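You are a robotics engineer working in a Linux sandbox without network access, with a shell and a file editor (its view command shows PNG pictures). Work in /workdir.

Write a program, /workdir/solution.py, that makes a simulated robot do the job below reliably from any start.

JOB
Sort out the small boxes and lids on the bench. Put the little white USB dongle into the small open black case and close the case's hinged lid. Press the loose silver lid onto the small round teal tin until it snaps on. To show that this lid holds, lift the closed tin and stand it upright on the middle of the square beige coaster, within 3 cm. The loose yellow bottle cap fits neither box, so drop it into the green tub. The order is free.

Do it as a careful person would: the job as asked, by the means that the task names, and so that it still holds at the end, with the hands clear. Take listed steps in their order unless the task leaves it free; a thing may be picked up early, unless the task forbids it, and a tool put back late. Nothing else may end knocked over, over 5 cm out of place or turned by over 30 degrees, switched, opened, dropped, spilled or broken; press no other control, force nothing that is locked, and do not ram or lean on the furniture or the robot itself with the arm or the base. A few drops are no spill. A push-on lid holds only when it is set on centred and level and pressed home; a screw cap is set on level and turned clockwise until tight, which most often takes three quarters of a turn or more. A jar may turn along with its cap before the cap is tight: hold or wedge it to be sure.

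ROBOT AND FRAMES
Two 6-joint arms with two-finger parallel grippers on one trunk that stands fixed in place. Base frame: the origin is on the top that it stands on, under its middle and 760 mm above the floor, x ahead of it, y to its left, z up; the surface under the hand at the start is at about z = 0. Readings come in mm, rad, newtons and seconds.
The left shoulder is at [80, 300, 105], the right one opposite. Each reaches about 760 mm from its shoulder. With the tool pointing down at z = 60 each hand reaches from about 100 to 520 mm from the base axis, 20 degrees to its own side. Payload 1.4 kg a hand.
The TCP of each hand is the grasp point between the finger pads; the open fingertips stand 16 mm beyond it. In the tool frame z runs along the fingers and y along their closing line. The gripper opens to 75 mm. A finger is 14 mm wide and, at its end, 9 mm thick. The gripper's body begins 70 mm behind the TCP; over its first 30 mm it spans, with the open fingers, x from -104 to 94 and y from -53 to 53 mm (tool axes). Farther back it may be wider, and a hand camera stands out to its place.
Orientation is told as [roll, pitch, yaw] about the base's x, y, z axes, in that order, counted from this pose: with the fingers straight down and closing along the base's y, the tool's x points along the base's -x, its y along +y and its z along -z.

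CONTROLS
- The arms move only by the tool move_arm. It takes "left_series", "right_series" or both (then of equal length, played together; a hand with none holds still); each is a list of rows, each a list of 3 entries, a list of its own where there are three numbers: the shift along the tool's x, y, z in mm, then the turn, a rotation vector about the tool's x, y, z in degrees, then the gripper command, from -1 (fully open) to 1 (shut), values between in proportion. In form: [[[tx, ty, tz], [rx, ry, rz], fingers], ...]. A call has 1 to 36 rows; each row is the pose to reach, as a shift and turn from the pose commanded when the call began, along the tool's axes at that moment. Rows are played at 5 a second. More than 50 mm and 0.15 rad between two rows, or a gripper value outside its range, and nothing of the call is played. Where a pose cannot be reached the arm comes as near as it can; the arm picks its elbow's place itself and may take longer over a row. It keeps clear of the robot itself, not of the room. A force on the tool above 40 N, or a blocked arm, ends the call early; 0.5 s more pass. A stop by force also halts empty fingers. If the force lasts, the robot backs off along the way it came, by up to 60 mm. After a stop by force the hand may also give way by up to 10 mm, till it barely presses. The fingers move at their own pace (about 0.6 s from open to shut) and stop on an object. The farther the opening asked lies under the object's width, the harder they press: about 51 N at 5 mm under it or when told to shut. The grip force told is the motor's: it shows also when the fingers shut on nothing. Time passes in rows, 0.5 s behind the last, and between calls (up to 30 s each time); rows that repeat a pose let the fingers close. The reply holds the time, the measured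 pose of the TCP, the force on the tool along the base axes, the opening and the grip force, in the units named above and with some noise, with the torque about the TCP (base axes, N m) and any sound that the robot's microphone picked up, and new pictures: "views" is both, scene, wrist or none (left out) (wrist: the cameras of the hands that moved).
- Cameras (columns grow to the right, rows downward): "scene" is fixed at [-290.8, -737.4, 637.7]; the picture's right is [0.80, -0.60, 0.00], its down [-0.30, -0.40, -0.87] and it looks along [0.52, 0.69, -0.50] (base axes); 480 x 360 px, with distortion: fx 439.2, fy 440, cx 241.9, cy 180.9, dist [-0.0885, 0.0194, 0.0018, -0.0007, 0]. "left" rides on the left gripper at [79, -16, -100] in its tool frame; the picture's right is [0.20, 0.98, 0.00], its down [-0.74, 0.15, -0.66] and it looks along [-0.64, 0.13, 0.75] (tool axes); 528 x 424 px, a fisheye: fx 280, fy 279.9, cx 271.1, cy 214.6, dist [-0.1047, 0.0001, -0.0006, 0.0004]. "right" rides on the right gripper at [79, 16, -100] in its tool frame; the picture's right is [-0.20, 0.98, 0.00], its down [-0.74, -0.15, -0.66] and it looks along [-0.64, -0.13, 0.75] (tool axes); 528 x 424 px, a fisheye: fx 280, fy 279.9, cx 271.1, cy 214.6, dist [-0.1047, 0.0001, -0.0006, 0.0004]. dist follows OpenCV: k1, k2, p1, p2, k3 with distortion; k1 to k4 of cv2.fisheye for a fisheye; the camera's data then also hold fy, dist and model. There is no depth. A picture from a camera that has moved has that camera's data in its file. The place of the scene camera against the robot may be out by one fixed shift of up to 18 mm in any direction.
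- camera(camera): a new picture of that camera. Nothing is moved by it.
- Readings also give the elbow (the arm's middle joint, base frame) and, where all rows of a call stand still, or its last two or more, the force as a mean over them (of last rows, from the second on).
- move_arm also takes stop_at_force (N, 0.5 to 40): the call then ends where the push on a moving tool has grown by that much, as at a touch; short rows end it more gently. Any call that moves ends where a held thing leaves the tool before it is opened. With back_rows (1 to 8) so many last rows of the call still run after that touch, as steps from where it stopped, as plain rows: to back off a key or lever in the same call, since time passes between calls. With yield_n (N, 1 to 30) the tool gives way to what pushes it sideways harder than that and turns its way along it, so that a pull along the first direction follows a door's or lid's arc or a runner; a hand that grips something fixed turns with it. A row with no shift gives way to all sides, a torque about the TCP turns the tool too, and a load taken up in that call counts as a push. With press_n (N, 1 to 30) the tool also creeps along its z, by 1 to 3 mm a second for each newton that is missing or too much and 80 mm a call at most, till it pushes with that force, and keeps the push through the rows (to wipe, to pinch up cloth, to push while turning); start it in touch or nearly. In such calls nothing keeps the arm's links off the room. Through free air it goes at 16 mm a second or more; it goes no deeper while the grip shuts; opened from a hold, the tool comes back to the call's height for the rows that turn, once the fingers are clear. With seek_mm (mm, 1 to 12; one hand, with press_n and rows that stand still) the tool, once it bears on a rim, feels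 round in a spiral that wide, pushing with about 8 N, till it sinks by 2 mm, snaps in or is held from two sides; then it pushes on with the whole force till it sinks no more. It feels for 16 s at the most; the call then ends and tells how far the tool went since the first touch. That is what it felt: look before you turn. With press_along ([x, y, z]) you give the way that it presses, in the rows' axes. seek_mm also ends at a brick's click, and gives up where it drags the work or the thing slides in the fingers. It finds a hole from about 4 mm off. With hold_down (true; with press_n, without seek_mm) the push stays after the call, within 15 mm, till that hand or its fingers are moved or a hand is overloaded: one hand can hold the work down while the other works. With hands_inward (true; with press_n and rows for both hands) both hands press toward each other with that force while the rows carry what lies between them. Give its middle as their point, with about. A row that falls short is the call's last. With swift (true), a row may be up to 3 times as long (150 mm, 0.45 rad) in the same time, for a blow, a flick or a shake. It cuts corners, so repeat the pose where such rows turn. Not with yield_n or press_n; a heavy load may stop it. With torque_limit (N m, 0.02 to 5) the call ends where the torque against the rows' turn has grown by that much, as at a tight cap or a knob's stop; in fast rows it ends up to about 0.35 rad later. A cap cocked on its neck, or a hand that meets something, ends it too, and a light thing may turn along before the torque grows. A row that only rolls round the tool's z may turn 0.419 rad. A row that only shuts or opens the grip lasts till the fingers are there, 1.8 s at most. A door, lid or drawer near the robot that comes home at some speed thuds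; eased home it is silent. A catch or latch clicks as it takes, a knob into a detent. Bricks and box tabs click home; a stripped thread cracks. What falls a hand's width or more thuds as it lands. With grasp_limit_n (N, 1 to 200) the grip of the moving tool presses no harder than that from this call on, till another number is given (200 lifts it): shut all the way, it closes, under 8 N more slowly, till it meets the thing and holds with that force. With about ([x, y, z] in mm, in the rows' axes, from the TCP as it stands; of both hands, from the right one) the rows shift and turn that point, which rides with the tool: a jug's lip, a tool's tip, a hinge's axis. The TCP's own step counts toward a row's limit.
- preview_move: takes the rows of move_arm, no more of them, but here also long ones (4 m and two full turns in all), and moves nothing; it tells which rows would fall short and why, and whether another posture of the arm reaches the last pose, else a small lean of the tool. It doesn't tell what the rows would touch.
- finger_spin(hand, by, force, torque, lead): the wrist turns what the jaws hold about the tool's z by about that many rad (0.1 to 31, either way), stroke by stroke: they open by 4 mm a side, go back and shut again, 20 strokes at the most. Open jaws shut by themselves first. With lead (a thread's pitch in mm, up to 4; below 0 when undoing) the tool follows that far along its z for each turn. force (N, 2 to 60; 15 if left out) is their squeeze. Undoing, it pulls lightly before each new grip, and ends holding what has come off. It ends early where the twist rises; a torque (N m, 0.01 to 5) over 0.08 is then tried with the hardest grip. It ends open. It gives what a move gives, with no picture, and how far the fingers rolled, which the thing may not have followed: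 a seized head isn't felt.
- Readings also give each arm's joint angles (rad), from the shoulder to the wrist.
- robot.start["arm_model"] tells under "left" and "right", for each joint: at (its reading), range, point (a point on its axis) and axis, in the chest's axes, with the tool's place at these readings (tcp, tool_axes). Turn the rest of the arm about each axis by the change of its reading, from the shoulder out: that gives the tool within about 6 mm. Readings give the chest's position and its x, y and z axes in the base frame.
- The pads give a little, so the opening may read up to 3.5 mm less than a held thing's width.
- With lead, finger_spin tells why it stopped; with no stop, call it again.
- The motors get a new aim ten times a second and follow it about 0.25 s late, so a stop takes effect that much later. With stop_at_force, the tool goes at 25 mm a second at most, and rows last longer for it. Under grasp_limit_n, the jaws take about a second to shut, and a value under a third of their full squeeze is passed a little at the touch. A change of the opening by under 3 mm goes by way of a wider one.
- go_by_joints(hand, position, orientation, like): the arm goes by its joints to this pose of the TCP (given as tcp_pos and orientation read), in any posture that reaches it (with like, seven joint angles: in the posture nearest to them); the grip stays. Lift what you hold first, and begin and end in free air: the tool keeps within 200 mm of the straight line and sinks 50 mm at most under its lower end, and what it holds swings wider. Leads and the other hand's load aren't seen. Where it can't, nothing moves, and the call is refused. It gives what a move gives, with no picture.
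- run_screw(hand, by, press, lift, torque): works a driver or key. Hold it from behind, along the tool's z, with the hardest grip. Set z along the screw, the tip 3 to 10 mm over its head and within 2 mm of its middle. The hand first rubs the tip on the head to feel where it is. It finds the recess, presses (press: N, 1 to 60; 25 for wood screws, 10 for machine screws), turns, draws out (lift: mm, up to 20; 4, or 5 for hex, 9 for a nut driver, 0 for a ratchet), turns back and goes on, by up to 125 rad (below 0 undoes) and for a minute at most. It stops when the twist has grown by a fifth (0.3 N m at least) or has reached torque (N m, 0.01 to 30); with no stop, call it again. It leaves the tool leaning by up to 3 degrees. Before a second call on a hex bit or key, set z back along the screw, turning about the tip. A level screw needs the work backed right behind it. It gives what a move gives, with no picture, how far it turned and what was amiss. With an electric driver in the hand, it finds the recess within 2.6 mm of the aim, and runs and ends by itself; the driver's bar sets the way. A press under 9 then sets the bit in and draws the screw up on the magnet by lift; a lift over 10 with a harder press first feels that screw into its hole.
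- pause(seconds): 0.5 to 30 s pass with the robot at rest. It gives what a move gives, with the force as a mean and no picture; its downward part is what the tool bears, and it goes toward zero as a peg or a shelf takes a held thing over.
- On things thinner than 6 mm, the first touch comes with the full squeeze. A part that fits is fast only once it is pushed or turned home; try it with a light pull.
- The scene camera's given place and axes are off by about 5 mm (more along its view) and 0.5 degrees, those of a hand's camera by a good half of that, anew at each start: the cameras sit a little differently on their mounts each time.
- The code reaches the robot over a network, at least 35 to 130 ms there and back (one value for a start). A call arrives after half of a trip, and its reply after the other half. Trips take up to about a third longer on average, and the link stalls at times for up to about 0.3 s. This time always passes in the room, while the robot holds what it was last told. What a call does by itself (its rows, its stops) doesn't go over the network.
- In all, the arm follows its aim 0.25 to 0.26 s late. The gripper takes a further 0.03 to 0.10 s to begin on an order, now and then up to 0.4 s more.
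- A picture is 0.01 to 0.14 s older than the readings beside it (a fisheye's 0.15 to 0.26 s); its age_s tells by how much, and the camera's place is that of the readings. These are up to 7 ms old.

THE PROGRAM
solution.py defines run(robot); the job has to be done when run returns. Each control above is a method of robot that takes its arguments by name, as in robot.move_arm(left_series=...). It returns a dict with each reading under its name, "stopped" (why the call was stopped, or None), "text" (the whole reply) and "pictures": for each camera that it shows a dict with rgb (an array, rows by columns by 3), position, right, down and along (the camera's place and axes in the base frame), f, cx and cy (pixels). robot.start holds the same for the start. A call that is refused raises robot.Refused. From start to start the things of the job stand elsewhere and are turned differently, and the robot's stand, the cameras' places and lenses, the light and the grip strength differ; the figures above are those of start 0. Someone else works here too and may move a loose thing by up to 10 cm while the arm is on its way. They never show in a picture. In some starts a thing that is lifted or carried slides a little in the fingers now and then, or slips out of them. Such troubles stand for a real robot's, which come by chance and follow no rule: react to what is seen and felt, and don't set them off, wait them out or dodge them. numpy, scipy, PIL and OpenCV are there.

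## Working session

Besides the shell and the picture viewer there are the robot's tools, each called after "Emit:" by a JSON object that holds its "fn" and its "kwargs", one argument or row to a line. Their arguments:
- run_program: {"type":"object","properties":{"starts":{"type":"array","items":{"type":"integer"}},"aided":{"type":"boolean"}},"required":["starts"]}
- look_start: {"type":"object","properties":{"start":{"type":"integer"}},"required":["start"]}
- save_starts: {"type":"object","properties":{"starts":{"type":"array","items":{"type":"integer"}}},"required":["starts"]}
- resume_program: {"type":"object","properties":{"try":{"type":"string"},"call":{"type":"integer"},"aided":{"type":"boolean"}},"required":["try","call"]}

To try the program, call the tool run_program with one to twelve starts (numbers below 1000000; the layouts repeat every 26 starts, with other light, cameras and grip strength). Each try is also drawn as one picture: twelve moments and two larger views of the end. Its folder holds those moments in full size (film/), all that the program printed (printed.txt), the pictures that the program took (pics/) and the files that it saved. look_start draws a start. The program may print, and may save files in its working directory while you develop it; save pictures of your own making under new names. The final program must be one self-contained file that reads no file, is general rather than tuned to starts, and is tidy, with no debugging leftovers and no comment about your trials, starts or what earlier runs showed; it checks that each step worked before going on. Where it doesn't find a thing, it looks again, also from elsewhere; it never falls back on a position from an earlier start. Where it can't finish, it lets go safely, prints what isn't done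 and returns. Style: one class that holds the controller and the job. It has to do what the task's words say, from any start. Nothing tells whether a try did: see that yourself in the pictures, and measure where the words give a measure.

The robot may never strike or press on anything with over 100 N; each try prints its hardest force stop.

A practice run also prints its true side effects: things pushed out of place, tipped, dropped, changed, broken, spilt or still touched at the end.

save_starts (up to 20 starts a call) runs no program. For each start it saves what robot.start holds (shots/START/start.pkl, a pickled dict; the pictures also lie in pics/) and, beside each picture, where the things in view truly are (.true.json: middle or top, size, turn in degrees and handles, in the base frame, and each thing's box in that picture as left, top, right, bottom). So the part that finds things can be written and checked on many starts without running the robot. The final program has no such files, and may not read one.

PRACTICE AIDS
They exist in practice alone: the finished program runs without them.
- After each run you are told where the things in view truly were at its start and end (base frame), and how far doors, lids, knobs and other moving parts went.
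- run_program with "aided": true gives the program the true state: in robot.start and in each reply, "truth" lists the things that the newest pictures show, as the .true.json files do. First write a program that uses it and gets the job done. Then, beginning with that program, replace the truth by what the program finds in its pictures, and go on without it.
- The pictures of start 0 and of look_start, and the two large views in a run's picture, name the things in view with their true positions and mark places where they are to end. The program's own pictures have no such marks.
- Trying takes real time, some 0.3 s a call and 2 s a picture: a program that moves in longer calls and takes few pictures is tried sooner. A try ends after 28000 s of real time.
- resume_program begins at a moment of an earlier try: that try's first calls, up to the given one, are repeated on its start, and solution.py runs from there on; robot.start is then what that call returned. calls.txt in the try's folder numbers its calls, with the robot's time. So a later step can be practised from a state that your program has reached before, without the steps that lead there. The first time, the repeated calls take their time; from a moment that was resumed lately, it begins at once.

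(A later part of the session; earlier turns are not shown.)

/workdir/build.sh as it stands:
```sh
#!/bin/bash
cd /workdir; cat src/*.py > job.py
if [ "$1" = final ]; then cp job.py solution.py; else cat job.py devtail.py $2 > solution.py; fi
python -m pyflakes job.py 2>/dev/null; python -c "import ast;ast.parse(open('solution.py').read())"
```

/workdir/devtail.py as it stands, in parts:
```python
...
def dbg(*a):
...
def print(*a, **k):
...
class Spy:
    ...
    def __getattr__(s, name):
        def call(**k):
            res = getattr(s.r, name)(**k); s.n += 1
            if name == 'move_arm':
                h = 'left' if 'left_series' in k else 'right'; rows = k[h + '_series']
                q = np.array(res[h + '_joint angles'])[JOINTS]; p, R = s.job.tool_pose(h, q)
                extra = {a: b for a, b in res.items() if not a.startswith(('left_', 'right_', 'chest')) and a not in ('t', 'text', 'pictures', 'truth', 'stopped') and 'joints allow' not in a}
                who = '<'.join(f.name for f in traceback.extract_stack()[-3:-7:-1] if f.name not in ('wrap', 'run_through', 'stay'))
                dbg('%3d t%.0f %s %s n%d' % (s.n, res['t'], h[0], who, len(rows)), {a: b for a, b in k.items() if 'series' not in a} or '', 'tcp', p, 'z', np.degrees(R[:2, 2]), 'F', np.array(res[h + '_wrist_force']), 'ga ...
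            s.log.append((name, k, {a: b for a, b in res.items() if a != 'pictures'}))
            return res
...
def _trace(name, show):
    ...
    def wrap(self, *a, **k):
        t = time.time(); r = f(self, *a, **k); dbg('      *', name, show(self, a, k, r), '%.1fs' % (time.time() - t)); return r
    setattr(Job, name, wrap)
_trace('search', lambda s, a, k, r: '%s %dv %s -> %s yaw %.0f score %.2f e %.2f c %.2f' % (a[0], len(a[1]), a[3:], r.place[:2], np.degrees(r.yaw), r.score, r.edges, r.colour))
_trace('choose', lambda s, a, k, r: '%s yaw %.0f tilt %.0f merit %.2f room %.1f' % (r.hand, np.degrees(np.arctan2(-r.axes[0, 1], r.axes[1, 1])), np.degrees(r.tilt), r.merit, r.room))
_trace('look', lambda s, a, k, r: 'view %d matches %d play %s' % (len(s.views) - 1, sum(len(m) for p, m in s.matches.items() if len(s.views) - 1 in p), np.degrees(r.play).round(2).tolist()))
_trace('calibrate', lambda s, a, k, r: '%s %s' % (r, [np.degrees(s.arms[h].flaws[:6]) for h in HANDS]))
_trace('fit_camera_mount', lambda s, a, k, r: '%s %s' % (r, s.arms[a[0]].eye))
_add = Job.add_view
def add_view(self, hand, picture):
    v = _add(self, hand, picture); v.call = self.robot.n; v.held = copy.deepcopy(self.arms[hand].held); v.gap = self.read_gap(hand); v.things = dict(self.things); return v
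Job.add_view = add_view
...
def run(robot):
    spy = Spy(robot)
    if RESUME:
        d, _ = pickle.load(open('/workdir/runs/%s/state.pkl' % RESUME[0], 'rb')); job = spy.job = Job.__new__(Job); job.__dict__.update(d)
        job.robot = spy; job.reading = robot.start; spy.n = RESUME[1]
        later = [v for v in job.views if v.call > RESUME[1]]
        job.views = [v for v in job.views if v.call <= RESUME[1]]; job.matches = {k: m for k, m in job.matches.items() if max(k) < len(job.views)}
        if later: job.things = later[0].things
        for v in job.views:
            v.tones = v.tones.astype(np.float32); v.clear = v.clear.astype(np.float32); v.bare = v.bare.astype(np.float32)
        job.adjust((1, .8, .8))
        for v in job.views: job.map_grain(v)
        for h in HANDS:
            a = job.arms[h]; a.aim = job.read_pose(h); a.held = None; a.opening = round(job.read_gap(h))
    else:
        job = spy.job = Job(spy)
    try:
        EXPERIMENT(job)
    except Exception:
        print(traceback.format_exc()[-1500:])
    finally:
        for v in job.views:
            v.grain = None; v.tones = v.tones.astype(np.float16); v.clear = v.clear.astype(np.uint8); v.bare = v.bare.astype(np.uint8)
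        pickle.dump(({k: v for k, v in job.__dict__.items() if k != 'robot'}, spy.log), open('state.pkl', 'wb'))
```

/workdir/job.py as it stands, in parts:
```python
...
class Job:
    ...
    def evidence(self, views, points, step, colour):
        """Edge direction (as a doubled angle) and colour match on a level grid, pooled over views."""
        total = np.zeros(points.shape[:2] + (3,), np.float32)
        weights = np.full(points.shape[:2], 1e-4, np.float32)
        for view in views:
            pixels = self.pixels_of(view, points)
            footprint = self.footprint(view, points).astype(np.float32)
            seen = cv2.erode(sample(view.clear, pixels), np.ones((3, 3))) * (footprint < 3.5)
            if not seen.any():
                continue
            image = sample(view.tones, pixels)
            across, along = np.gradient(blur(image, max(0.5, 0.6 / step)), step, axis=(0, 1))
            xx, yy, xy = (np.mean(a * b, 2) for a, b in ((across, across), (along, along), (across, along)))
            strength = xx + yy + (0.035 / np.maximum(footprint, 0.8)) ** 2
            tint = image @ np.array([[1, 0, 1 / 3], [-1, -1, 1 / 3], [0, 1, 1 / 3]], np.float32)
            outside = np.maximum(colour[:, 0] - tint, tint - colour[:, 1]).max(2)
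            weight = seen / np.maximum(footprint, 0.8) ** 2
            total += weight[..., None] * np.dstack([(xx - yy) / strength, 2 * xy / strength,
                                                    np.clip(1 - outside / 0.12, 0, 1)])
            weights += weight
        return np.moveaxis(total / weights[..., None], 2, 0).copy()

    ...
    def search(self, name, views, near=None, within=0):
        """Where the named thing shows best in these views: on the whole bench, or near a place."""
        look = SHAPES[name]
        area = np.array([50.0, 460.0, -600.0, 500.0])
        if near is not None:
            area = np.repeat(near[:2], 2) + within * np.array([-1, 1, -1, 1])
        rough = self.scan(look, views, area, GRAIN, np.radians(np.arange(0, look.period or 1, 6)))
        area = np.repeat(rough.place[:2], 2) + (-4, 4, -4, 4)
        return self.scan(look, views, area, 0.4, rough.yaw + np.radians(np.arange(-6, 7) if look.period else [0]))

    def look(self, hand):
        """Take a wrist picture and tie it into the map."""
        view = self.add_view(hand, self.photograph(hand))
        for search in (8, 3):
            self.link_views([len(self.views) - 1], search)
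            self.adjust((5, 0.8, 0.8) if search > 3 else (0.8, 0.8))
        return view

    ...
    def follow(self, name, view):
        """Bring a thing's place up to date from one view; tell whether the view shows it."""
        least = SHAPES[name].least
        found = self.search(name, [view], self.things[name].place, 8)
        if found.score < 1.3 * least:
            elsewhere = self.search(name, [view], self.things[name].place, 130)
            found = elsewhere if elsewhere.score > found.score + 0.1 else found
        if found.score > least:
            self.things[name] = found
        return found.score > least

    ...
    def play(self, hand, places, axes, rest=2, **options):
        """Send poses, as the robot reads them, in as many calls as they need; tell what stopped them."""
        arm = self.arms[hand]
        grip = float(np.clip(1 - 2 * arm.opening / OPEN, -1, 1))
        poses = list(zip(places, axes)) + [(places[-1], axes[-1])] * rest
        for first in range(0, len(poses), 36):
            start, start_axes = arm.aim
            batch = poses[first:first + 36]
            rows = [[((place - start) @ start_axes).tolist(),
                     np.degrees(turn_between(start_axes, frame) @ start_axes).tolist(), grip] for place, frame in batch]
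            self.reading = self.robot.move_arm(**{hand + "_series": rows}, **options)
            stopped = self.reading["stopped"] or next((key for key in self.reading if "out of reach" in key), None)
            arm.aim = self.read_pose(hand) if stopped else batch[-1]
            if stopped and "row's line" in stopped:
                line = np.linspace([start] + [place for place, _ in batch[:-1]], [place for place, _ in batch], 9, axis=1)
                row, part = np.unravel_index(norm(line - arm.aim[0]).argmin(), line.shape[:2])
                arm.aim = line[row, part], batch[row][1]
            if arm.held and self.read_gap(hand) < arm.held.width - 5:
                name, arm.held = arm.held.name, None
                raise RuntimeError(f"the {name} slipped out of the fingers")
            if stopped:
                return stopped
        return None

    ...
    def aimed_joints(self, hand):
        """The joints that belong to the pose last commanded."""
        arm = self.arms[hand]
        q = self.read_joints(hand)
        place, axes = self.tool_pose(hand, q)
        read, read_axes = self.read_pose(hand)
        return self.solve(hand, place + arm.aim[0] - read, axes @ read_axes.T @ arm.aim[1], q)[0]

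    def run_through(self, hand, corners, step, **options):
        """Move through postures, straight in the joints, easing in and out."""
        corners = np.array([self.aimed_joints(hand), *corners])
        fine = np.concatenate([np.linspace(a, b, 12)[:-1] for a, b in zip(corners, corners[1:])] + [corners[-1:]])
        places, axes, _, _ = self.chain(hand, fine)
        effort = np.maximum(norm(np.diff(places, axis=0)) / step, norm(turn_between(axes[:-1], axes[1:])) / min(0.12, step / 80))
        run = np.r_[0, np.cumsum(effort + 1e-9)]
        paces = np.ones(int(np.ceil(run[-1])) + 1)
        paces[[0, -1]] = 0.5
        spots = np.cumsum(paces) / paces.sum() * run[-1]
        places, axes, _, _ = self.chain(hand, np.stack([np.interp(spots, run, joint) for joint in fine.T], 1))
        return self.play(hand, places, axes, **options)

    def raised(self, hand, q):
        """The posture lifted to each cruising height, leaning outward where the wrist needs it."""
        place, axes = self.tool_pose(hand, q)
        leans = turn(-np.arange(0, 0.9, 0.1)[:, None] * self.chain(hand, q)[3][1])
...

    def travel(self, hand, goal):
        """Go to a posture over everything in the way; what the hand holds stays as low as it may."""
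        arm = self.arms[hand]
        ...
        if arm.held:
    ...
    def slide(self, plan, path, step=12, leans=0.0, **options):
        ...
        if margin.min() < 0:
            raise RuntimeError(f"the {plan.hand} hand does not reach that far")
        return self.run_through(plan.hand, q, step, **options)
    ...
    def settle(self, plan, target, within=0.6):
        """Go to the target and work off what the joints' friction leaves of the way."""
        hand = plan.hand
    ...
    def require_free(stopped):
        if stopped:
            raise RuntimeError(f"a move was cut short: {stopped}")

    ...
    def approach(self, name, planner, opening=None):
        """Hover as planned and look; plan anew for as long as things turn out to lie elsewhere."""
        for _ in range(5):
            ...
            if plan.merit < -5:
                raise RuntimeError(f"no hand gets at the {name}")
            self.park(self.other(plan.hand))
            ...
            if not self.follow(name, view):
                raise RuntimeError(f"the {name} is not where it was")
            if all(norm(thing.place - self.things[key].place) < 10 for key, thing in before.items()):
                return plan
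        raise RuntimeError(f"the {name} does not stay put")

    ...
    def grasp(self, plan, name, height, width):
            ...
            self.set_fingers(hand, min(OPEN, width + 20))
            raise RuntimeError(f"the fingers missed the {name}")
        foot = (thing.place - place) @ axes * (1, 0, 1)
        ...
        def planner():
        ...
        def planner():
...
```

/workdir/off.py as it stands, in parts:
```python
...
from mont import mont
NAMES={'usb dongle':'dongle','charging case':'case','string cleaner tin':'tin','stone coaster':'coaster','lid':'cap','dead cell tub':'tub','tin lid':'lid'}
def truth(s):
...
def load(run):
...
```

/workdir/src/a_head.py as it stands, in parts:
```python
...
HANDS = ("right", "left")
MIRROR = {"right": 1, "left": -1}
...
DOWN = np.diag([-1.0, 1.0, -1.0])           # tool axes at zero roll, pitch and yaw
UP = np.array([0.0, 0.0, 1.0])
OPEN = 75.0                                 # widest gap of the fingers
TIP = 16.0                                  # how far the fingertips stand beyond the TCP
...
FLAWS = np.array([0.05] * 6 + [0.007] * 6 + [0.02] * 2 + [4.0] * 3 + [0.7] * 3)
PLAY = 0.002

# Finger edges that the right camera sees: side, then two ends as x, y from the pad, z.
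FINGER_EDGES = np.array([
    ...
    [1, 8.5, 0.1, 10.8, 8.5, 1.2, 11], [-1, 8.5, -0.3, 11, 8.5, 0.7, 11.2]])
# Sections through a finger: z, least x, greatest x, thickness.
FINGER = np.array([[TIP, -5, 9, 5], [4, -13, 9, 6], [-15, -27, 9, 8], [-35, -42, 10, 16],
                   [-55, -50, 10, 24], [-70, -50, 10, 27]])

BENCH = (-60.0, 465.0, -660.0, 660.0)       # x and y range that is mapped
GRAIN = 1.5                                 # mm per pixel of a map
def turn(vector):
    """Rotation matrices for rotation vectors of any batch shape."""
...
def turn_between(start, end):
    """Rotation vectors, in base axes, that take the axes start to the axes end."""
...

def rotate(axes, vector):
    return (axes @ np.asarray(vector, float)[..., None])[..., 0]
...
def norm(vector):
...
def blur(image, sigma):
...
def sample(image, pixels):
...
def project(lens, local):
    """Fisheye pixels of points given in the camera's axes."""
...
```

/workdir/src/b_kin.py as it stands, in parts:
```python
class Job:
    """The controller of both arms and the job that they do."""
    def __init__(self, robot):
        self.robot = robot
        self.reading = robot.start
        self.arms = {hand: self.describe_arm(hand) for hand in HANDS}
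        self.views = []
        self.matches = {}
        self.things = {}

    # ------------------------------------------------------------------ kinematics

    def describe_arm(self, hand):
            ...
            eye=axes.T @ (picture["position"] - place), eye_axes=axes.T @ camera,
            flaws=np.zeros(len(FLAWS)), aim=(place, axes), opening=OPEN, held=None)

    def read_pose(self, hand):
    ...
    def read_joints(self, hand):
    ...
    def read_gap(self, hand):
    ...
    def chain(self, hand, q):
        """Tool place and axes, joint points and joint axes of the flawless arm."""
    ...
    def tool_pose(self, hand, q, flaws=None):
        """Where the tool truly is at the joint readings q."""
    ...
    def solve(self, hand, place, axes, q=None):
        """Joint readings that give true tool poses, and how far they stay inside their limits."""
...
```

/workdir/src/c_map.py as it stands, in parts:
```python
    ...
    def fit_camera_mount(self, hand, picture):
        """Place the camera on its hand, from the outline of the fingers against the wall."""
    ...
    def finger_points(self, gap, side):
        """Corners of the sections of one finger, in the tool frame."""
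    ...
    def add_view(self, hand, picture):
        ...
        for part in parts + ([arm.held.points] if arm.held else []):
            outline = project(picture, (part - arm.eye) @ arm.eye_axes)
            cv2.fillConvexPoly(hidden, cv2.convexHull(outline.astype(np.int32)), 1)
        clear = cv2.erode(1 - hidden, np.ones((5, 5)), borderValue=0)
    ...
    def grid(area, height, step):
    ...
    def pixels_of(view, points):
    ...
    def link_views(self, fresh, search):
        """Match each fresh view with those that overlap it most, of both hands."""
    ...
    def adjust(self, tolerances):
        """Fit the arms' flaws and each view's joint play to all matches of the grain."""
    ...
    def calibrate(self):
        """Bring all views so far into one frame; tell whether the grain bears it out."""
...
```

View /workdir/v/a.png

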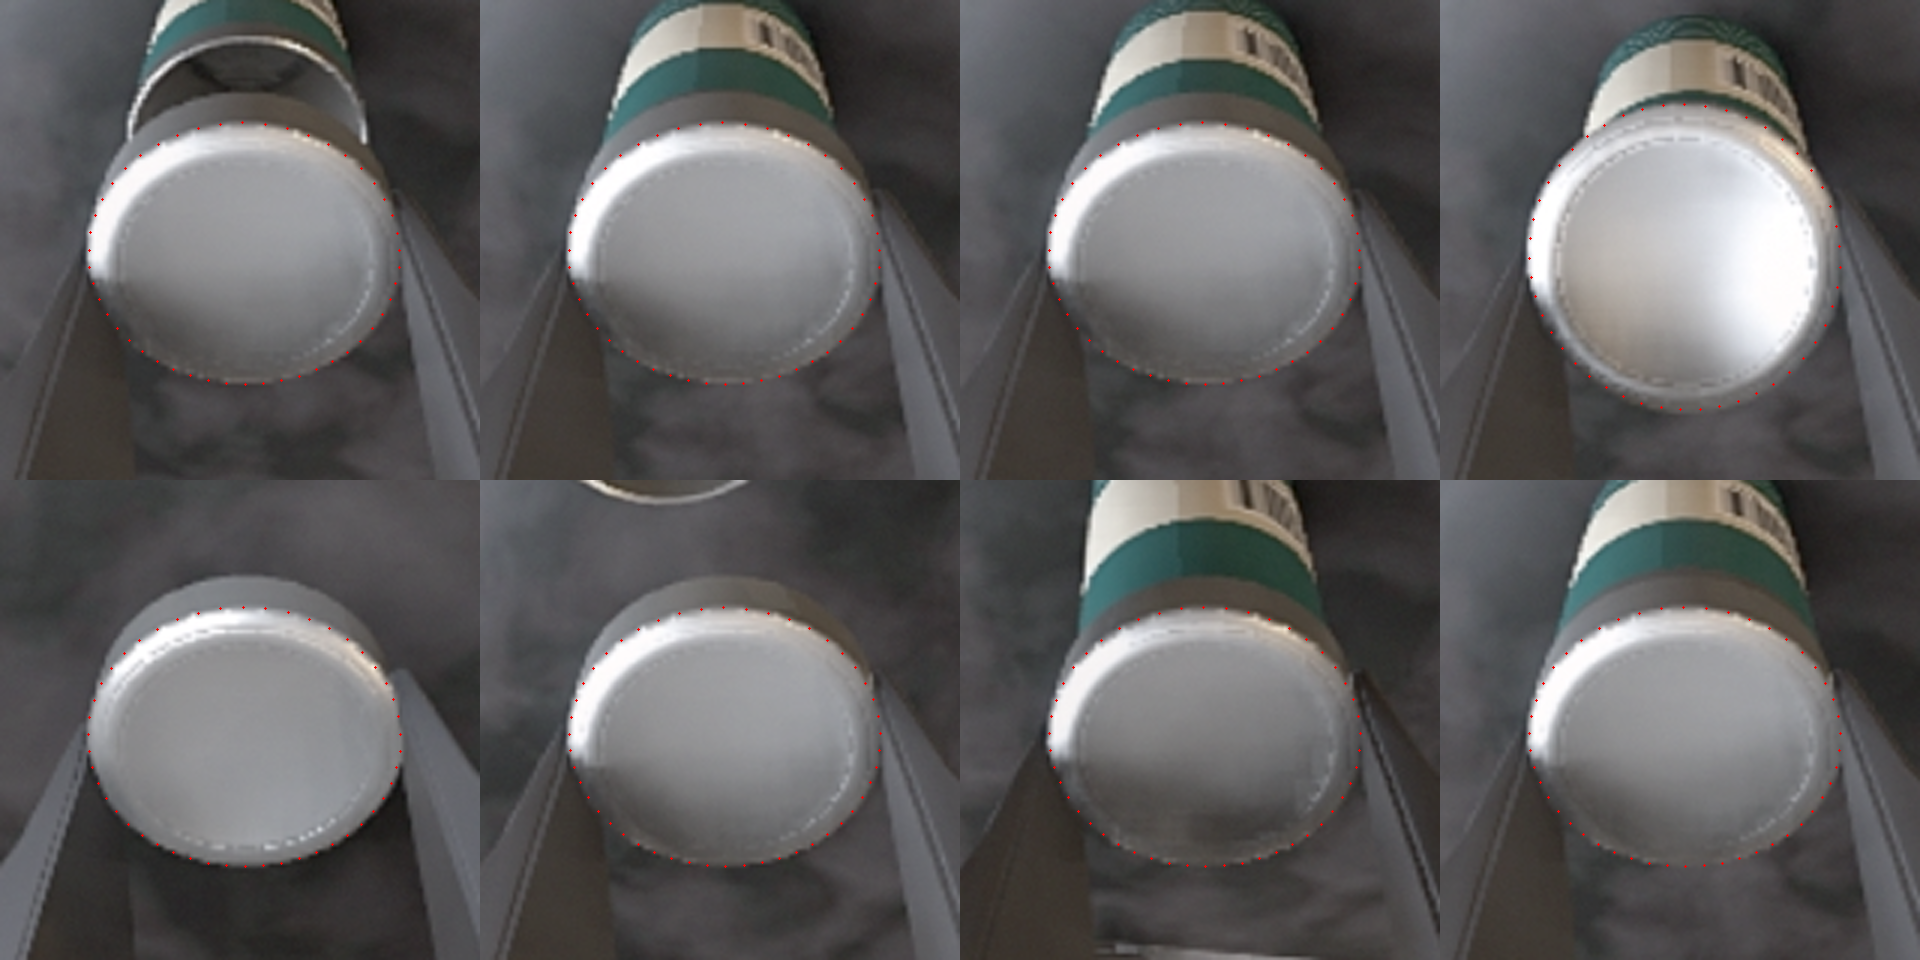

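```bash
cd /workdir && cp -r src src_v1 && python - <<'E'
s=open('src/a_head.py').read()
a=s.index('# Sections through a finger');b=s.index('BENCH =')
s=s[:a]+'''# Sections through a finger: z, least x, greatest x, thickness.
FINGER = np.array([[TIP, -6, 9, 7], [4, -13, 9, 8], [-6, -21, 10, 11], [-15, -30, 10, 14], [-25, -45, 10, 16],
                   [-35, -54, 10, 19], [-50, -58, 12, 28], [-70, -60, 12, 30]])

'''+s[b:]
s=s.replace('''PLAY = 0.002
''','''PLAY = 0.002
SOFTNESS = np.array([2.0, 2.1, 2.6, 30, 30, 30]) / 1000     # rad per N m by which a joint trails its aim
''')
s=s.replace('''def rotate(axes''','''def bearing(yaw, tilt):
    """Tool axes that are tilted about the closing line and then turned about the vertical."""
    return turn(np.multiply.outer(yaw, UP)) @ turn(np.multiply.outer(tilt, (0, 1, 0))) @ DOWN


def rotate(axes''')
open('src/a_head.py','w').write(s)
E
cat > src/a_shapes.py <<'E'
def outline(length, width, corner, centre=(0, 0), count=48):
    """Points evenly spread round a rounded rectangle, as x, y and the angle of the normal."""
    angle = np.linspace(0, 2 * np.pi, 361) + 1e-6
    normal = np.c_[np.cos(angle), np.sin(angle)]
    path = corner * normal + np.sign(normal) * (length / 2 - corner, width / 2 - corner) + centre
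    run = np.r_[0, np.cumsum(norm(np.diff(path, axis=0)))]
    spots = (np.arange(count) + 0.5) / count * run[-1]
    return np.stack([np.interp(spots, run, values) for values in (path[:, 0], path[:, 1], angle)], 1)


def disc(diameter, count=48):
    return outline(diameter, diameter, diameter / 2, count=count)


def bar(length, y, count=10):
    """Points along an edge that runs along x, in the form of an outline."""
    return np.c_[np.linspace(-length / 2, length / 2, count), np.full(count, y), np.full(count, np.pi / 2)]


def at_height(points, height):
    return np.c_[points[:, :2], np.full(len(points), height)]


def outside(points, place, yaw, size):
    """How far points lie beside an upright block with rounded corners; below zero within it."""
    length, width, corner, _ = size
    beyond = np.abs(((points - place) @ turn(UP * yaw))[..., :2]) - (length / 2 - corner, width / 2 - corner)
    return norm(np.maximum(beyond, 0)) + np.minimum(beyond.max(-1), 0) - corner


def colour_match(tones, colour):
    """From 0 to 1, how well tones fit ranges of redness, blueness and brightness."""
    tint = tones @ np.array([[1, 0, 1 / 3], [-1, -1, 1 / 3], [0, 1, 1 / 3]], np.float32)
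    low, high = np.transpose(colour)
    return np.clip(1 - np.maximum(low - tint, tint - high).max(-1) / 0.12, 0, 1)


def shape(size, edges, patch, colour, least, period=0, grip=None):
    """What a thing looks like and how it is held.

    size: length, width, corner radius and height. edges: outlines by their height. patch: a height
    and points that show its colour. colour: ranges of redness, blueness and brightness, as logarithms
    against the bench. least: the score that counts as found. period: the turn, in degrees, after
    which it looks the same (0 if round). grip: the height at which it is pinched across its width.
    """
    return Record(size=size, edges=edges, patch=patch, colour=colour, least=least, period=period, grip=grip)


ANY = [(-9, 9)] * 3
WHITE = [(-0.25, 0.25), (-0.3, 0.3), (0.6, 9)]
SILVER = [(-0.25, 0.25), (-0.3, 0.3), (0.25, 9)]
BLACK = [(-0.4, 0.4), (-0.5, 0.5), (-9, 0.2)]
YELLOW = [(-0.2, 0.5), (-9, -0.6), (0.2, 9)]
BEIGE = [(-0.1, 0.35), (-0.8, -0.15), (0.4, 9)]
GREEN = [(-2, -0.2), (-2, -0.12), (-2, 2)]
TEAL = [(-9, -0.3), (-0.25, 0.4), (-2, 2)]
SHAPES = {
    "coaster": shape((102, 102, 4, 11), {11: outline(102, 102, 4)}, (11, outline(84, 84, 4, count=16)), BEIGE, 0.5, 90),
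    "tub": shape((110, 110, 10, 70), {70: outline(108, 108, 10)}, (70, outline(80, 80, 20, count=16)), GREEN, 0.45, 90),
    "open case": shape((66, 58, 7, 30), {30: outline(64, 56, 6), 86.5: np.r_[bar(50, 39.5), bar(50, 47.5)]},
                       (30, outline(50, 42, 6, count=12)), BLACK, 0.42, 360),
    "shut case": shape((66, 58, 7, 40), {39.5: outline(65, 57, 7)}, (39.5, outline(50, 42, 6, count=12)), BLACK, 0.42, 180),
    "open tin": shape((46, 46, 23, 78), {78: disc(45)}, (78, disc(30, 4)), ANY, 0.55),
    "closed tin": shape((48, 48, 24, 82), {80.5: disc(48)}, (80.5, disc(30, 8)), SILVER, 0.6, grip=66),
    "lid": shape((48, 48, 24, 12), {10.5: disc(48)}, (10.5, disc(30, 8)), SILVER, 0.6, grip=7.5),
    "cap": shape((32, 32, 16, 13), {12.5: disc(32)}, (12.5, disc(20, 8)), YELLOW, 0.4, grip=7.5),
    "dongle": shape((34, 14, 1, 8), {7: np.r_[outline(17, 14, 1, (-3, 0), 24), outline(12, 12, 0.5, (11.5, 0), 16)]},
                    (7, outline(11, 8, 1, (-3, 0), 8)), WHITE, 0.55, 360, grip=6.5),
}
RIVALS = [("open case", "shut case"), ("open tin", "closed tin")]     # states of one thing
WALL = 3.0                                  # of the tub and the case
HINGE = np.array([0.0, 29.0, 30.0])         # in the frame of the case
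OPEN_LID = [(36, (66, 15, 2, 58)), (41, (66, 15, 2, 88))]             # its y and size, in two blocks
LID_SEAT = 70.0                             # height of the lid's lower edge on the closed tin
TALLEST = 93.0
# What never moves, as x, y and size: the camera pole, the arms' feet, the rail, its sockets, the wall.
FIXTURES = [(0, 0, (96, 96, 48, 400)), (60, 300, (90, 90, 45, 220)), (60, -300, (90, 90, 45, 220)),
            (520, 0, (110, 2000, 0, 25)), (500, -150, (100, 550, 0, 137)), (600, 0, (100, 2000, 0, 900))]

# Postures as radius, heading, height, yaw, pitch and roll.
FACING_WALL = (300, 0, 250, 0, -50, 0)
SURVEY = np.array([(230, -25, 150, 0, 0, 0), (200, 15, 150, 0, 0, 0), (200, 55, 150, 0, 0, 0), (310, 55, 150, 60, 0, 0),
                   (330, 30, 145, -70, 0, 0), (330, 10, 150, 75, 0, -20), (320, -10, 150, -20, 0, 0)])
PARK = (220, -20, 160, 0, 0, 0)
CRUISE = np.arange(40.0, 220.0, 12.0)       # heights at which a hand may cross the bench
YAWS = np.radians(np.arange(0, 360, 15))
TILTS = np.radians([0, -12, -24, -36])      # about the closing line, so that the pads stay upright
PINCH = np.array([2.0, 0.0, TIP - 6])       # the point between the ends of the pads
HOOK = np.radians(-15)                      # the slant at which the lid is hooked over the rim
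ROUNDS = 9


E
python - <<'E'
s=open('/workdir/src/b_kin.py').read()
s=s.replace('''        self.reading = robot.start
''','''        self.reading = robot.start
        self.setbacks = (RuntimeError, robot.Refused)
''').replace('''        self.things = {}
''','''        self.things = {}
        self.dongle_stowed = self.lid_proven = False
''').replace("opening=OPEN, held=None)","opening=OPEN, held=None, mounted=False)")
open('/workdir/src/b_kin.py','w').write(s)
s=open('/workdir/src/c_map.py').read()
s=s.replace("            outline = project(picture, (part - arm.eye) @ arm.eye_axes)\n            cv2.fillConvexPoly(hidden, cv2.convexHull(outline.astype(np.int32)), 1)","            corners = project(picture, (part - arm.eye) @ arm.eye_axes)\n            cv2.fillConvexPoly(hidden, cv2.convexHull(corners.astype(np.int32)), 1)")
open('/workdir/src/c_map.py','w').write(s)
E
cat > src/d_find.py <<'E'
    # ------------------------------------------------------------------ finding things

    def evidence(self, views, points, step, colour):
        """Edge direction (as a doubled angle) and colour match on a level grid, pooled over views."""
        total = np.zeros(points.shape[:2] + (3,), np.float32)
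        weights = np.full(points.shape[:2], 1e-4, np.float32)
        for view in views:
            pixels = self.pixels_of(view, points)
            footprint = self.footprint(view, points).astype(np.float32)
            seen = cv2.erode(sample(view.clear, pixels), np.ones((3, 3))) * (footprint < 3.5)
            if not seen.any():
                continue
            image = sample(view.tones, pixels)
            across, along = np.gradient(blur(image, max(0.5, 0.6 / step)), step, axis=(0, 1))
            xx, yy, xy = (np.mean(a * b, 2) for a, b in ((across, across), (along, along), (across, along)))
            strength = xx + yy + (0.035 / np.maximum(footprint, 0.8)) ** 2
            weight = seen / np.maximum(footprint, 0.8) ** 2
            total += weight[..., None] * np.dstack([(xx - yy) / strength, 2 * xy / strength, colour_match(image, colour)])
            weights += weight
        return np.moveaxis(total / weights[..., None], 2, 0).copy()

    def floor_under(self, name, points):
        """The height on which the named thing would rest at these points: the bench or the coaster."""
        coaster, size = self.things.get("coaster"), SHAPES["coaster"].size
        if coaster is None or not SHAPES[name].grip:
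            return np.zeros(points.shape[:-1])
        return size[3] * (outside(points, coaster.place, coaster.yaw, size) < 0)

    def scan(self, name, views, area, floor, step, yaws):
        """The best fit of a shape that rests on this floor with its middle in the area."""
        look = SHAPES[name]
        pad = int(max(norm(edge[:, :2]).max() for edge in look.edges.values()) / step) + 3
        points = self.grid(area + pad * step * np.array([-1, 1, -1, 1]), floor, step)
        fields = {height: self.evidence(views, points + height * UP, step, look.colour) for height in look.edges}
        middles = points[pad:-pad, pad:-pad]
        rests = self.floor_under(name, middles) == floor

        def shifted(height, points, yaw):
            offsets = np.rint(points[:, :2] @ turn(UP * yaw)[:2, :2].T / step).astype(int) + pad
            return [fields[height][:, i:i + rests.shape[0], j:j + rests.shape[1]] for i, j in offsets]

        fits = []
        for yaw in yaws:
            edges = np.zeros(rests.shape, np.float32)
            for height, edge in look.edges.items():
                for field, angle in zip(shifted(height, edge, yaw), 2 * (edge[:, 2] + yaw)):
                    edges += field[0] * np.float32(np.cos(angle)) + field[1] * np.float32(np.sin(angle))
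            colour = sum(field[2] for field in shifted(*look.patch, yaw)) / len(look.patch[1])
            score = rests * edges / sum(map(len, look.edges.values())) * np.minimum(colour / 0.5, 1)
            best = np.unravel_index(score.argmax(), score.shape)
            fits.append(Record(place=middles[best].copy(), yaw=yaw, score=float(score[best])))
        return max(fits, key=lambda fit: fit.score)

    def search(self, name, views, near=None, within=0):
        """Where the named thing shows best in these views: on the whole bench, or near a place."""
        def around(place, reach):
            return np.repeat(place[:2], 2) + reach * np.array([-1, 1, -1, 1])

        period = SHAPES[name].period
        area = np.array([50.0, 460.0, -600.0, 500.0]) if near is None else around(near, within)
        fits = []
        for floor in np.unique(self.floor_under(name, self.grid(area, 0.0, 4))):
            part = around(self.things["coaster"].place, 72) if floor and near is None else area
            rough = self.scan(name, views, part, floor, GRAIN, np.radians(np.arange(0, period or 1, 6)))
            yaws = rough.yaw + np.radians(np.arange(-6, 7) if period else [0])
            fits.append(self.scan(name, views, around(rough.place, 4), floor, 0.4, yaws))
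        return max(fits, key=lambda fit: fit.score)

    def thing(self, name):
        if name not in self.things:
            raise RuntimeError(f"the {name} was not found")
        return self.things[name]

    def look(self, hand):
        """Take a wrist picture and tie it into the map."""
        view = self.add_view(hand, self.photograph(hand))
        for search in (8, 3):
            self.link_views([len(self.views) - 1], search)
            self.adjust((5, 0.8, 0.8) if search > 3 else (0.8, 0.8))
        return view

    def in_sight(self, name, view):
        """The share of a thing's outline that this view shows well."""
        thing = self.things[name]
        height, edge = next(iter(SHAPES[name].edges.items()))
        points = thing.place + at_height(edge, height) @ turn(UP * thing.yaw).T
        seen = sample(view.clear, self.pixels_of(view, points)[None])[0]
        return np.mean(seen * (self.footprint(view, points) < 1.5))

    def follow(self, name, view):
        """Bring a thing's place up to date from one view; tell whether the view shows it."""
        least = SHAPES[name].least
        found = self.search(name, [view], self.things[name].place, 8)
        if found.score < 1.3 * least:
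            elsewhere = self.search(name, [view], self.things[name].place, 130)
            found = elsewhere if elsewhere.score > found.score + 0.1 else found
        if found.score > least:
            self.things[name] = found
        return found.score > least

    def shows_inside(self, box, name, view):
        """Whether the view shows a patch of the named thing's colour through the mouth of a box."""
        thing, size = self.things[box], SHAPES[box].size
        points = self.grid(np.repeat(thing.place[:2], 2) + (-80, 80, -80, 80), WALL + SHAPES[name].size[3], 1.0)
        mouth = points + (view.place - points) * (size[3] - points[..., 2:]) / (view.place[2] - points[..., 2:])
        inner = np.maximum(*(outside(spots, thing.place, thing.yaw, size) for spots in (points, mouth))) < -WALL - 1
        pixels = self.pixels_of(view, points)
        match = colour_match(sample(view.tones, pixels), SHAPES[name].colour) * sample(view.clear, pixels) * inner
        return cv2.blur(match, (6, 6)).max() > 0.8

    def shows_tin(self, view, foot):
        """Whether the view shows the teal bands of a tin that stands, or hangs, with its foot there."""
        facing = np.arctan2(*(view.place - foot)[1::-1]) + np.linspace(-0.8, 0.8, 9)
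        ring = 23 * np.c_[np.cos(facing), np.sin(facing)]
        points = foot + np.array([at_height(ring, height) for height in (10, 14, 55, 58)])
        return colour_match(sample(view.tones, self.pixels_of(view, points)), TEAL).mean()

    def measure_lid(self, hand, view):
        """Find how the lid, or the tin that it closes, now sits between the pads."""
        arm = self.arms[hand]
        held = arm.held
        (height, edge), = SHAPES[held.name].edges.items()
        ring = at_height(edge, 0) / 24
        shade = blur(view.tones.mean(2), 0.8)
        best = np.r_[held.foot + height * bearing(0, held.tilt)[2], held.tilt]
        for spans, count, width in (((12, 12, 0.45), 25, 1.0), ((1.5, 1.5, 0.06), 13, 0.5)):
            x, z, tilt = (steps.ravel() for steps in np.meshgrid(*np.linspace(-1, 1, count) * np.c_[list(spans)]))
            trials = best + np.c_[x, 0 * x, z, tilt]
            spokes = ring @ bearing(0 * x, trials[:, 3])
            inner, outer = (sample(shade, project(view.lens, (trials[:, None, :3] + radius * spokes - arm.eye) @ arm.eye_axes))
                            for radius in (24 - width, 24 + width))
            score = np.tanh(2 * (inner - outer)).mean(1)
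            best = trials[score.argmax()]
        if score.max() > 0.25:
            arm.held = self.hold(held.name, best[:3] - height * bearing(0, best[3])[2], best[3])
        return score.max()

    def take_stock(self, swing):
        """Picture the whole bench from above, calibrate the arms on it and find every thing anew."""
        for hand in HANDS:
            for heading in (0, 20, -20):
                if not self.arms[hand].mounted:
                    self.travel(hand, self.posture(hand, *np.add(FACING_WALL, (0, heading, 0, 0, 0, 0))))
                    self.arms[hand].mounted = self.fit_camera_mount(hand, self.photograph(hand))
        self.views, self.matches = [], {}
        for hand in HANDS:
            self.park(self.other(hand))
            for pose in SURVEY + (0, swing, 0, 2 * swing, 0, 0):
                self.travel(hand, self.posture(hand, *pose))
                self.add_view(hand, self.photograph(hand))
        self.park(HANDS[1])
        self.things = {}
        if not self.calibrate():
            for arm in self.arms.values():
                arm.flaws = np.zeros(len(FLAWS))
            raise RuntimeError("the pictures of the bench do not fit together")
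        for name, look in SHAPES.items():
            found = self.search(name, self.views)
            if found.score > look.least:
                self.things[name] = found
        for rivals in RIVALS:
            if all(name in self.things for name in rivals):
                del self.things[min(rivals, key=lambda name: self.things[name].score)]

E
cat > src/e_plan.py <<'E'
    # ------------------------------------------------------------------ planning

    @staticmethod
    def other(hand):
        return HANDS[hand == HANDS[0]]

    def posture(self, hand, radius, heading, height, yaw, pitch, roll):
        """Joints for a pose told about the arm's own foot, in degrees that count toward the middle."""
        heading, yaw, roll = np.radians([heading, yaw, roll]) * MIRROR[hand]
        facing = turn(UP * heading)
        place = self.arms[hand].point[0] * (1, 1, 0) + facing @ (radius, 0, height)
        q, _ = self.solve(hand, place, facing @ turn([roll, 0, 0]) @ turn([0, np.radians(pitch), 0]) @ bearing(yaw, 0))
        return np.clip(q, *(self.arms[hand].limits + (0.04, -0.04)).T)

    def hand_points(self, hand, opening):
        """Points on the fingers, the gripper's body and its camera, in the tool frame."""
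        fingers = [self.finger_points(opening, side) for side in (-1, 1)]
        between = [(points + np.roll(points, 2 * len(FINGER), 0)) / 2 for points in fingers]
        body = self.grid((-104, 100, -54, 55), -70.0, 18).reshape(-1, 3)
        camera = self.arms[hand].eye + self.grid((-18, 19, -20, 21), 25.0, 18).reshape(-1, 3)
        wrist = at_height(outline(90, 90, 45, (-55, 0), 8), -190)
        return np.concatenate(fingers + between + [body, camera, wrist])

    @staticmethod
    def hold(name, foot, tilt):
        """A thing in the fingers: the middle of its foot in the tool frame, and the tilt that keeps it level."""
        length, width, corner, height = SHAPES[name].size
        rim = outline(length, width, corner, count=12)
        points = np.concatenate([at_height(rim, z) for z in (0, height / 2, height)])
        return Record(name=name, width=width, foot=foot, tilt=tilt, points=foot + points @ bearing(0, tilt))

    def clearance(self, points, ignore=None, within=None):
        """The least distance from each set of points to what stands on the bench; within a box, to its walls."""
        blocks = [(np.array([x, y, 0]), 0.0, size, False) for x, y, size in FIXTURES]
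        for name, thing in self.things.items():
            if name != ignore:
                blocks.append((thing.place, thing.yaw, SHAPES[name].size, name == within))
            if name != ignore and name == "open case":
                blocks += [(thing.place + turn(UP * thing.yaw) @ (0, y, 0), thing.yaw, size, False) for y, size in OPEN_LID]
        least = np.inf
        for place, yaw, size, hollow in blocks:
            aside = outside(points, place, yaw, size)
            aside = -aside - WALL if hollow else aside
            above = points[..., 2] - place[2] - size[3]
            distance = np.hypot(np.maximum(aside, 0), np.maximum(above, 0)) + np.minimum(np.maximum(aside, above), 0)
            least = np.minimum(least, distance.min(-1))
        return least

    def choose(self, hands, path, opening, anchor=PINCH, yaws=YAWS, tilts=TILTS, leans=0.0, **exempt):
        """The best hand and bearing of the tool for taking its anchor point along a path.

        The merit is about 3 for an easy plan, below -5 where the hand would touch something and
        below -50 where it does not reach.
        """
        yaw, tilt = (values.ravel() for values in np.meshgrid(yaws, tilts))
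        axes = bearing(yaw, tilt + np.broadcast_to(leans, len(path))[:, None])
        places = np.asarray(path)[:, None] - axes @ anchor
        options = []
        for hand in hands:
            q, margin = self.solve(hand, places, axes)
            points = places[..., None, :] + self.hand_points(hand, opening) @ np.swapaxes(axes, -1, -2)
            room, margin = self.clearance(points, **exempt).min(0), margin.min(0)
            detour = np.abs(q[0] - self.read_joints(hand)).max(-1)
            merit = (np.minimum(room, 8) / 4 + np.minimum(room, 25) / 40 + 3 * np.minimum(margin, 0.15)
                     - 1.5 * np.abs(tilt) - 0.1 * np.abs(q[-1, :, 5]) - 0.1 * np.abs(q[-1, :, 0])
                     + 0.3 * (detour < 0.2) - 10 * (room < -1) - 100 * (margin < 0.04))
            k = merit.argmax()
            options.append(Record(hand=hand, axes=bearing(yaw[k], tilt[k]), tilt=tilt[k], anchor=anchor, path=path,
                                  q=q[0, k], merit=merit[k], room=room[k]))
        return max(options, key=lambda option: option.merit)

    def yaws_facing(self, name):
        """Yaws that keep the camera, and the flat of the fingers, off the hinge side of the case."""
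        return self.thing(name).yaw + YAWS[:13] if name == "open case" else YAWS

    def grasp_plan(self, name, onward):
        """The grasp from which the hand also gets on best with the thing."""
        thing, look = self.thing(name), SHAPES[name]
        yaws = thing.yaw + np.array([0, np.pi]) if look.period else YAWS
        options = []
        for tilt in TILTS:
            grip = look.grip + 7 * abs(np.sin(tilt))
            path = [thing.place + z * UP for z in (max(60, look.size[3] + 30), look.size[3] + 16, grip)]
            held = self.hold(name, PINCH - grip * bearing(0, tilt)[2], tilt)
            for hand in HANDS:
                plan = self.choose([hand], path, held.width + 22, yaws=yaws, tilts=[tilt], ignore=name)
                options.append((plan.merit + max(onward(hand, held).merit, -8), plan))
        return max(options, key=lambda option: option[0])[1]

    def vantage_plan(self, name, hands=HANDS):
        """A pose from which the camera looks steeply down on a thing, past the fingers and their load."""
        spot = self.thing(name).place + (TALLEST + 12) * UP
        return self.choose(hands, [spot], 50, np.array([50, 0, TIP]), self.yaws_facing(name))

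    def filling_plan(self, box, hand, held):
        """The way into the middle of a box, as deep as its walls allow."""
        middle, rim = self.thing(box).place, SHAPES[box].size[3]
        for depth in (22, 16, 10, 4):
            plan = self.choose([hand], [middle + z * UP for z in (rim + 28, rim + 8, rim - depth)], held.width + 10,
                               held.foot, tilts=[held.tilt], ignore=held.name, within=box)
            if plan.room > 5:
                break
        return plan

    def closing_plan(self):
        """The way down behind the open lid of the case and over its hinge."""
        case = self.thing("open case")
        angles = np.radians(np.arange(100, 15, -10))
        arc = HINGE + np.c_[0 * angles, 16 * np.sin(angles) - 42 * np.cos(angles), 42 * np.sin(angles) + 16 * np.cos(angles)]
        path = case.place + np.r_[[(0, 70, 110), (0, 70, 72)], arc, [(0, -12, 56)]] @ turn(UP * case.yaw).T
        return self.choose(HANDS, path, 0, yaws=self.yaws_facing("open case"), ignore="open case")

    def capping_plan(self, hand, held):
        path = [self.thing("open tin").place + z * UP for z in (100, 80, 90, LID_SEAT)]
        return self.choose([hand], path, held.width + 22, held.foot, tilts=[held.tilt], leans=[HOOK, HOOK, 0, 0], ignore="open tin")

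    def standing_plan(self, spot, hand, held):
        path = [spot + z * UP for z in (30, 10, 0)]
        return self.choose([hand], path, held.width + 22, held.foot, tilts=[held.tilt], ignore=held.name)

    def free_spot(self):
        """A bare place near the middle of the bench, where both hands reach."""
        spots = self.grid((150, 400, -300, 300), 0.0, 15).reshape(-1, 3)
        return spots[np.argmax(10 * np.minimum(self.clearance(spots[:, None]), 65) - norm(spots - (260, 0, 0)))]

E
cat > src/f_move.py <<'E'
    # ------------------------------------------------------------------ moving

    def play(self, hand, places, axes, rest=2, **options):
        """Send poses, as the robot reads them, in as many calls as they need; tell what stopped them."""
        arm = self.arms[hand]
        grip = float(np.clip(1 - 2 * arm.opening / OPEN, -1, 1))
        poses = list(zip(places, axes)) + [(places[-1], axes[-1])] * rest
        for first in range(0, len(poses), 36):
            start, start_axes = arm.aim
            batch = poses[first:first + 36]
            rows = [[((place - start) @ start_axes).tolist(),
                     np.degrees(turn_between(start_axes, frame) @ start_axes).tolist(), grip] for place, frame in batch]
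            self.reading = self.robot.move_arm(**{hand + "_series": rows}, **options)
            stopped = self.reading["stopped"] or next((key for key in self.reading if "out of reach" in key), "")
            arm.aim = self.read_pose(hand) if stopped else batch[-1]
            if "row's line" in stopped:
                ends = [start] + [place for place, _ in batch]
                line = np.linspace(ends[:-1], ends[1:], 9, axis=1)
                row, part = np.unravel_index(norm(line - arm.aim[0]).argmin(), line.shape[:2])
                arm.aim = line[row, part], batch[row][1]
            if arm.held and ("left the tool" in stopped or self.read_gap(hand) < 0.4 * arm.held.width):
                name, arm.held = arm.held.name, None
                raise RuntimeError(f"the {name} slipped out of the fingers")
            if stopped:
                return stopped
        return ""

    @staticmethod
    def require_free(stopped):
        if stopped:
            raise RuntimeError(f"a move was cut short: {stopped}")

    def stay(self, hand, rows, **options):
        place, axes = self.arms[hand].aim
        return self.play(hand, [place], [axes], rows - 1, **options)

    def photograph(self, hand):
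        self.stay(hand, 2, views="wrist")
        return self.reading["pictures"][hand]

    def set_fingers(self, hand, opening):
        arm = self.arms[hand]
        if opening != arm.opening:
            arm.opening, arm.held = opening, None
            self.stay(hand, 6)

    def aimed_joints(self, hand):
        """The joints that belong to the pose last commanded."""
        arm = self.arms[hand]
        q = self.read_joints(hand)
        place, axes = self.tool_pose(hand, q)
        read, read_axes = self.read_pose(hand)
        return self.solve(hand, place + arm.aim[0] - read, axes @ read_axes.T @ arm.aim[1], q)[0]

    def aim_at(self, hand, q, rest):
        place, axes, _, _ = self.chain(hand, q)
        return self.play(hand, [place], [axes], rest)

    def run_through(self, hand, corners, step, **options):
        """Move through postures, straight in the joints, easing in and out."""
        corners = np.array([self.aimed_joints(hand), *corners])
        fine = np.concatenate([np.linspace(a, b, 12)[:-1] for a, b in zip(corners, corners[1:])] + [corners[-1:]])
        places, axes, _, _ = self.chain(hand, fine)
        effort = np.maximum(norm(np.diff(places, axis=0)) / step,
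                            norm(turn_between(axes[:-1], axes[1:])) / min(0.12, step / 80))
        run = np.r_[0, np.cumsum(effort + 1e-9)]
        paces = np.ones(int(np.ceil(run[-1])) + 1)
        paces[[0, -1]] = 0.5
        spots = np.cumsum(paces) / paces.sum() * run[-1]
        places, axes, _, _ = self.chain(hand, np.stack([np.interp(spots, run, joint) for joint in fine.T], 1))
        return self.play(hand, places, axes, **options)

    def raised(self, hand, q):
        """The posture lifted to each cruising height, leaning outward where the wrist needs it."""
        place, axes = self.tool_pose(hand, q)
        leans = turn(-np.arange(0, 0.9, 0.1)[:, None] * self.chain(hand, q)[3][1])
        lifts = np.maximum(CRUISE - place[2], 0)
        options, margin = self.solve(hand, place + lifts[:, None, None] * UP, leans @ axes, q)
        return options[np.arange(len(lifts)), (margin > 0.02).argmax(1)]

    def travel(self, hand, goal):
        """Go to a posture over everything in the way; what the hand holds stays as low as it may."""
        arm = self.arms[hand]
        points = self.hand_points(hand, self.read_gap(hand))
        if arm.held:
            points = np.r_[points, arm.held.points]
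        routes = np.linspace(self.raised(hand, self.read_joints(hand)), self.raised(hand, goal), 20)
        places, axes = self.tool_pose(hand, routes)
        swept = places[..., None, :] + points @ np.swapaxes(axes, -1, -2)
        room = self.clearance(swept).min(0)
        if not arm.held and norm(places[0, 0, :2] - places[-1, 0, :2]) > 60:
            room = np.minimum(room, swept[..., 2].min((0, 2)) - TALLEST)
        best = np.argmax(np.minimum(room, 18) - CRUISE / 50)
        self.require_free(self.run_through(hand, [routes[0, best], routes[-1, best], goal], 25 if arm.held else 40))

    def park(self, hand):
        goal = self.posture(hand, *PARK)
        if np.abs(goal - self.read_joints(hand)).max() > 0.15:
            self.travel(hand, goal)

    def anchor_place(self, plan):
        place, axes = self.tool_pose(plan.hand, self.read_joints(plan.hand))
        return place + axes @ plan.anchor

    def slide(self, plan, path, step=12, lean=0.0, **options):
        """Take the plan's anchor point along straight lines, leaning the tool about it; tell what stopped it."""
        q = self.read_joints(plan.hand)
        present = turn_between(plan.axes, self.tool_pose(plan.hand, q)[1]) @ plan.axes[:, 1]
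        corners = np.c_[[self.anchor_place(plan), *path], [present] + [lean] * len(path)]
        fine = np.concatenate([np.linspace(a, b, 4)[1:] for a, b in zip(corners, corners[1:])])
        axes = plan.axes @ turn(fine[:, 3:] * (0, 1, 0))
        q, margin = self.solve(plan.hand, fine[:, :3] - axes @ plan.anchor, axes, q)
        if margin.min() < 0:
            raise RuntimeError(f"the {plan.hand} hand does not reach that far")
        return self.run_through(plan.hand, q, step, **options)

    def move(self, plan, path, step=12, lean=0.0):
        self.require_free(self.slide(plan, path, step, lean))

    def settle(self, plan, target):
        """Go to the target and work off what the joints' friction leaves of the way."""
        hand = plan.hand
        goal, _ = self.solve(hand, target - plan.axes @ plan.anchor, plan.axes, self.read_joints(hand))
        self.move(plan, [target])
        for _ in range(4):
            if norm(self.anchor_place(plan) - target) > 1:
                self.require_free(self.aim_at(hand, self.aimed_joints(hand) + 0.7 * (goal - self.read_joints(hand)), 1))

    def touch_down(self, plan, target):
        """Lower gently toward the target until something bears the hand; tell the height reached."""
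        self.slide(plan, [target], 2.5, stop_at_force=6)
        return self.anchor_place(plan)[2]

    def press_till_snap(self, plan):
        """Push straight down, harder and harder, with an aim that allows for the give of each joint."""
        hand = plan.hand
        rest = self.aimed_joints(hand)
        tcp, axes, points, directions = self.chain(hand, self.read_joints(hand))
        torques = np.cross(directions, tcp + axes @ plan.anchor - points) @ -UP / 1000
        for force in range(8, 40, 5):
            stopped = self.aim_at(hand, rest + (SOFTNESS + self.arms[hand].flaws[6:12]) * torques * force, 2)
            if stopped or "snap" in str(self.reading.get("heard")):
                break
        self.aim_at(hand, rest, 2)

E
cat > src/g_job.py <<'E'
    # ------------------------------------------------------------------ handling things

    def approach(self, name, planner, opening=None):
        """Hover as planned and look; plan anew for as long as things turn out to lie elsewhere."""
        plan = planner()
        for _ in range(5):
            if plan.merit < -5:
                raise RuntimeError(f"no hand gets at the {name}")
            self.park(self.other(plan.hand))
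            self.travel(plan.hand, plan.q)
            if opening is not None:
                self.set_fingers(plan.hand, opening)
            view = self.look(plan.hand)
            if self.arms[plan.hand].held and self.arms[plan.hand].held.name in ("lid", "closed tin"):
                self.measure_lid(plan.hand, view)
            for other in [key for key in self.things if key != name and self.in_sight(key, view) > 0.9]:
                self.follow(other, view)
            place = self.things[name].place
            if not self.follow(name, view):
                raise RuntimeError(f"the {name} is not where it was")
            old, plan = plan, planner()
            if (plan.merit > -5 and plan.hand == old.hand and np.abs(plan.q - old.q).max() < 0.2
                    and norm(self.things[name].place - place) < 10):
                return plan
        raise RuntimeError(f"the {name} does not stay put")

    def pick_up(self, name, onward):
        """Grasp a thing with the hand that can take it on from there, lift it and return that hand."""
        width = SHAPES[name].size[1]
        plan = self.approach(name, lambda: self.grasp_plan(name, onward), width + 22)
        hand = plan.hand
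        self.move(plan, plan.path[1:2])
        self.settle(plan, plan.path[2])
        self.set_fingers(hand, 0)
        if not width - 7 < self.read_gap(hand) < width + 4:
            self.set_fingers(hand, OPEN)
            raise RuntimeError(f"the fingers missed the {name}")
        place, axes = self.tool_pose(hand, self.read_joints(hand))
        self.arms[hand].held = self.hold(name, (self.things.pop(name).place - place) @ axes * (1, 0, 1), plan.tilt)
        self.move(plan, [plan.path[2] + 28 * UP], 8)
        return hand

    def stand_down(self, plan):
        """Lower what the hand holds until it stands, let go and rise clear of it."""
        held = self.arms[plan.hand].held
        self.move(plan, plan.path[1:2])
        self.touch_down(plan, plan.path[2] - 2 * UP)
        self.set_fingers(plan.hand, held.width + 22)
        self.move(plan, [plan.path[2] + 40 * UP])

    def recover(self):
        """Set down whatever a hand still holds, on a bare place, and take the hands out of the way."""
        for hand, arm in self.arms.items():
            try:
                if arm.held:
                    plan = self.standing_plan(self.free_spot(), hand, arm.held)
                    self.travel(hand, plan.q)
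                    self.stand_down(plan)
                self.park(hand)
                self.set_fingers(hand, OPEN)
            except self.setbacks as trouble:
                print(f"Setback: {trouble}")

    def lies_in(self, name, box):
        self.approach(box, lambda: self.vantage_plan(box))
        return self.shows_inside(box, name, self.views[-1])

    def put_away(self, name, box):
        """Put a small thing into an open box, unless it lies there already."""
        if self.lies_in(name, box):
            return
        hand = self.pick_up(name, lambda hand, held: self.filling_plan(box, hand, held))
        arm = self.arms[hand]
        plan = self.approach(box, lambda: self.filling_plan(box, hand, arm.held))
        self.settle(plan, plan.path[1])
        self.move(plan, plan.path[2:], 6)
        self.set_fingers(hand, arm.held.width + 10)
        self.move(plan, plan.path[:1])
        if not self.lies_in(name, box):
            raise RuntimeError(f"the {name} did not land in the {box}")

    def close_case(self):
        plan = self.approach("open case", self.closing_plan, 0)
        self.move(plan, plan.path[:2])
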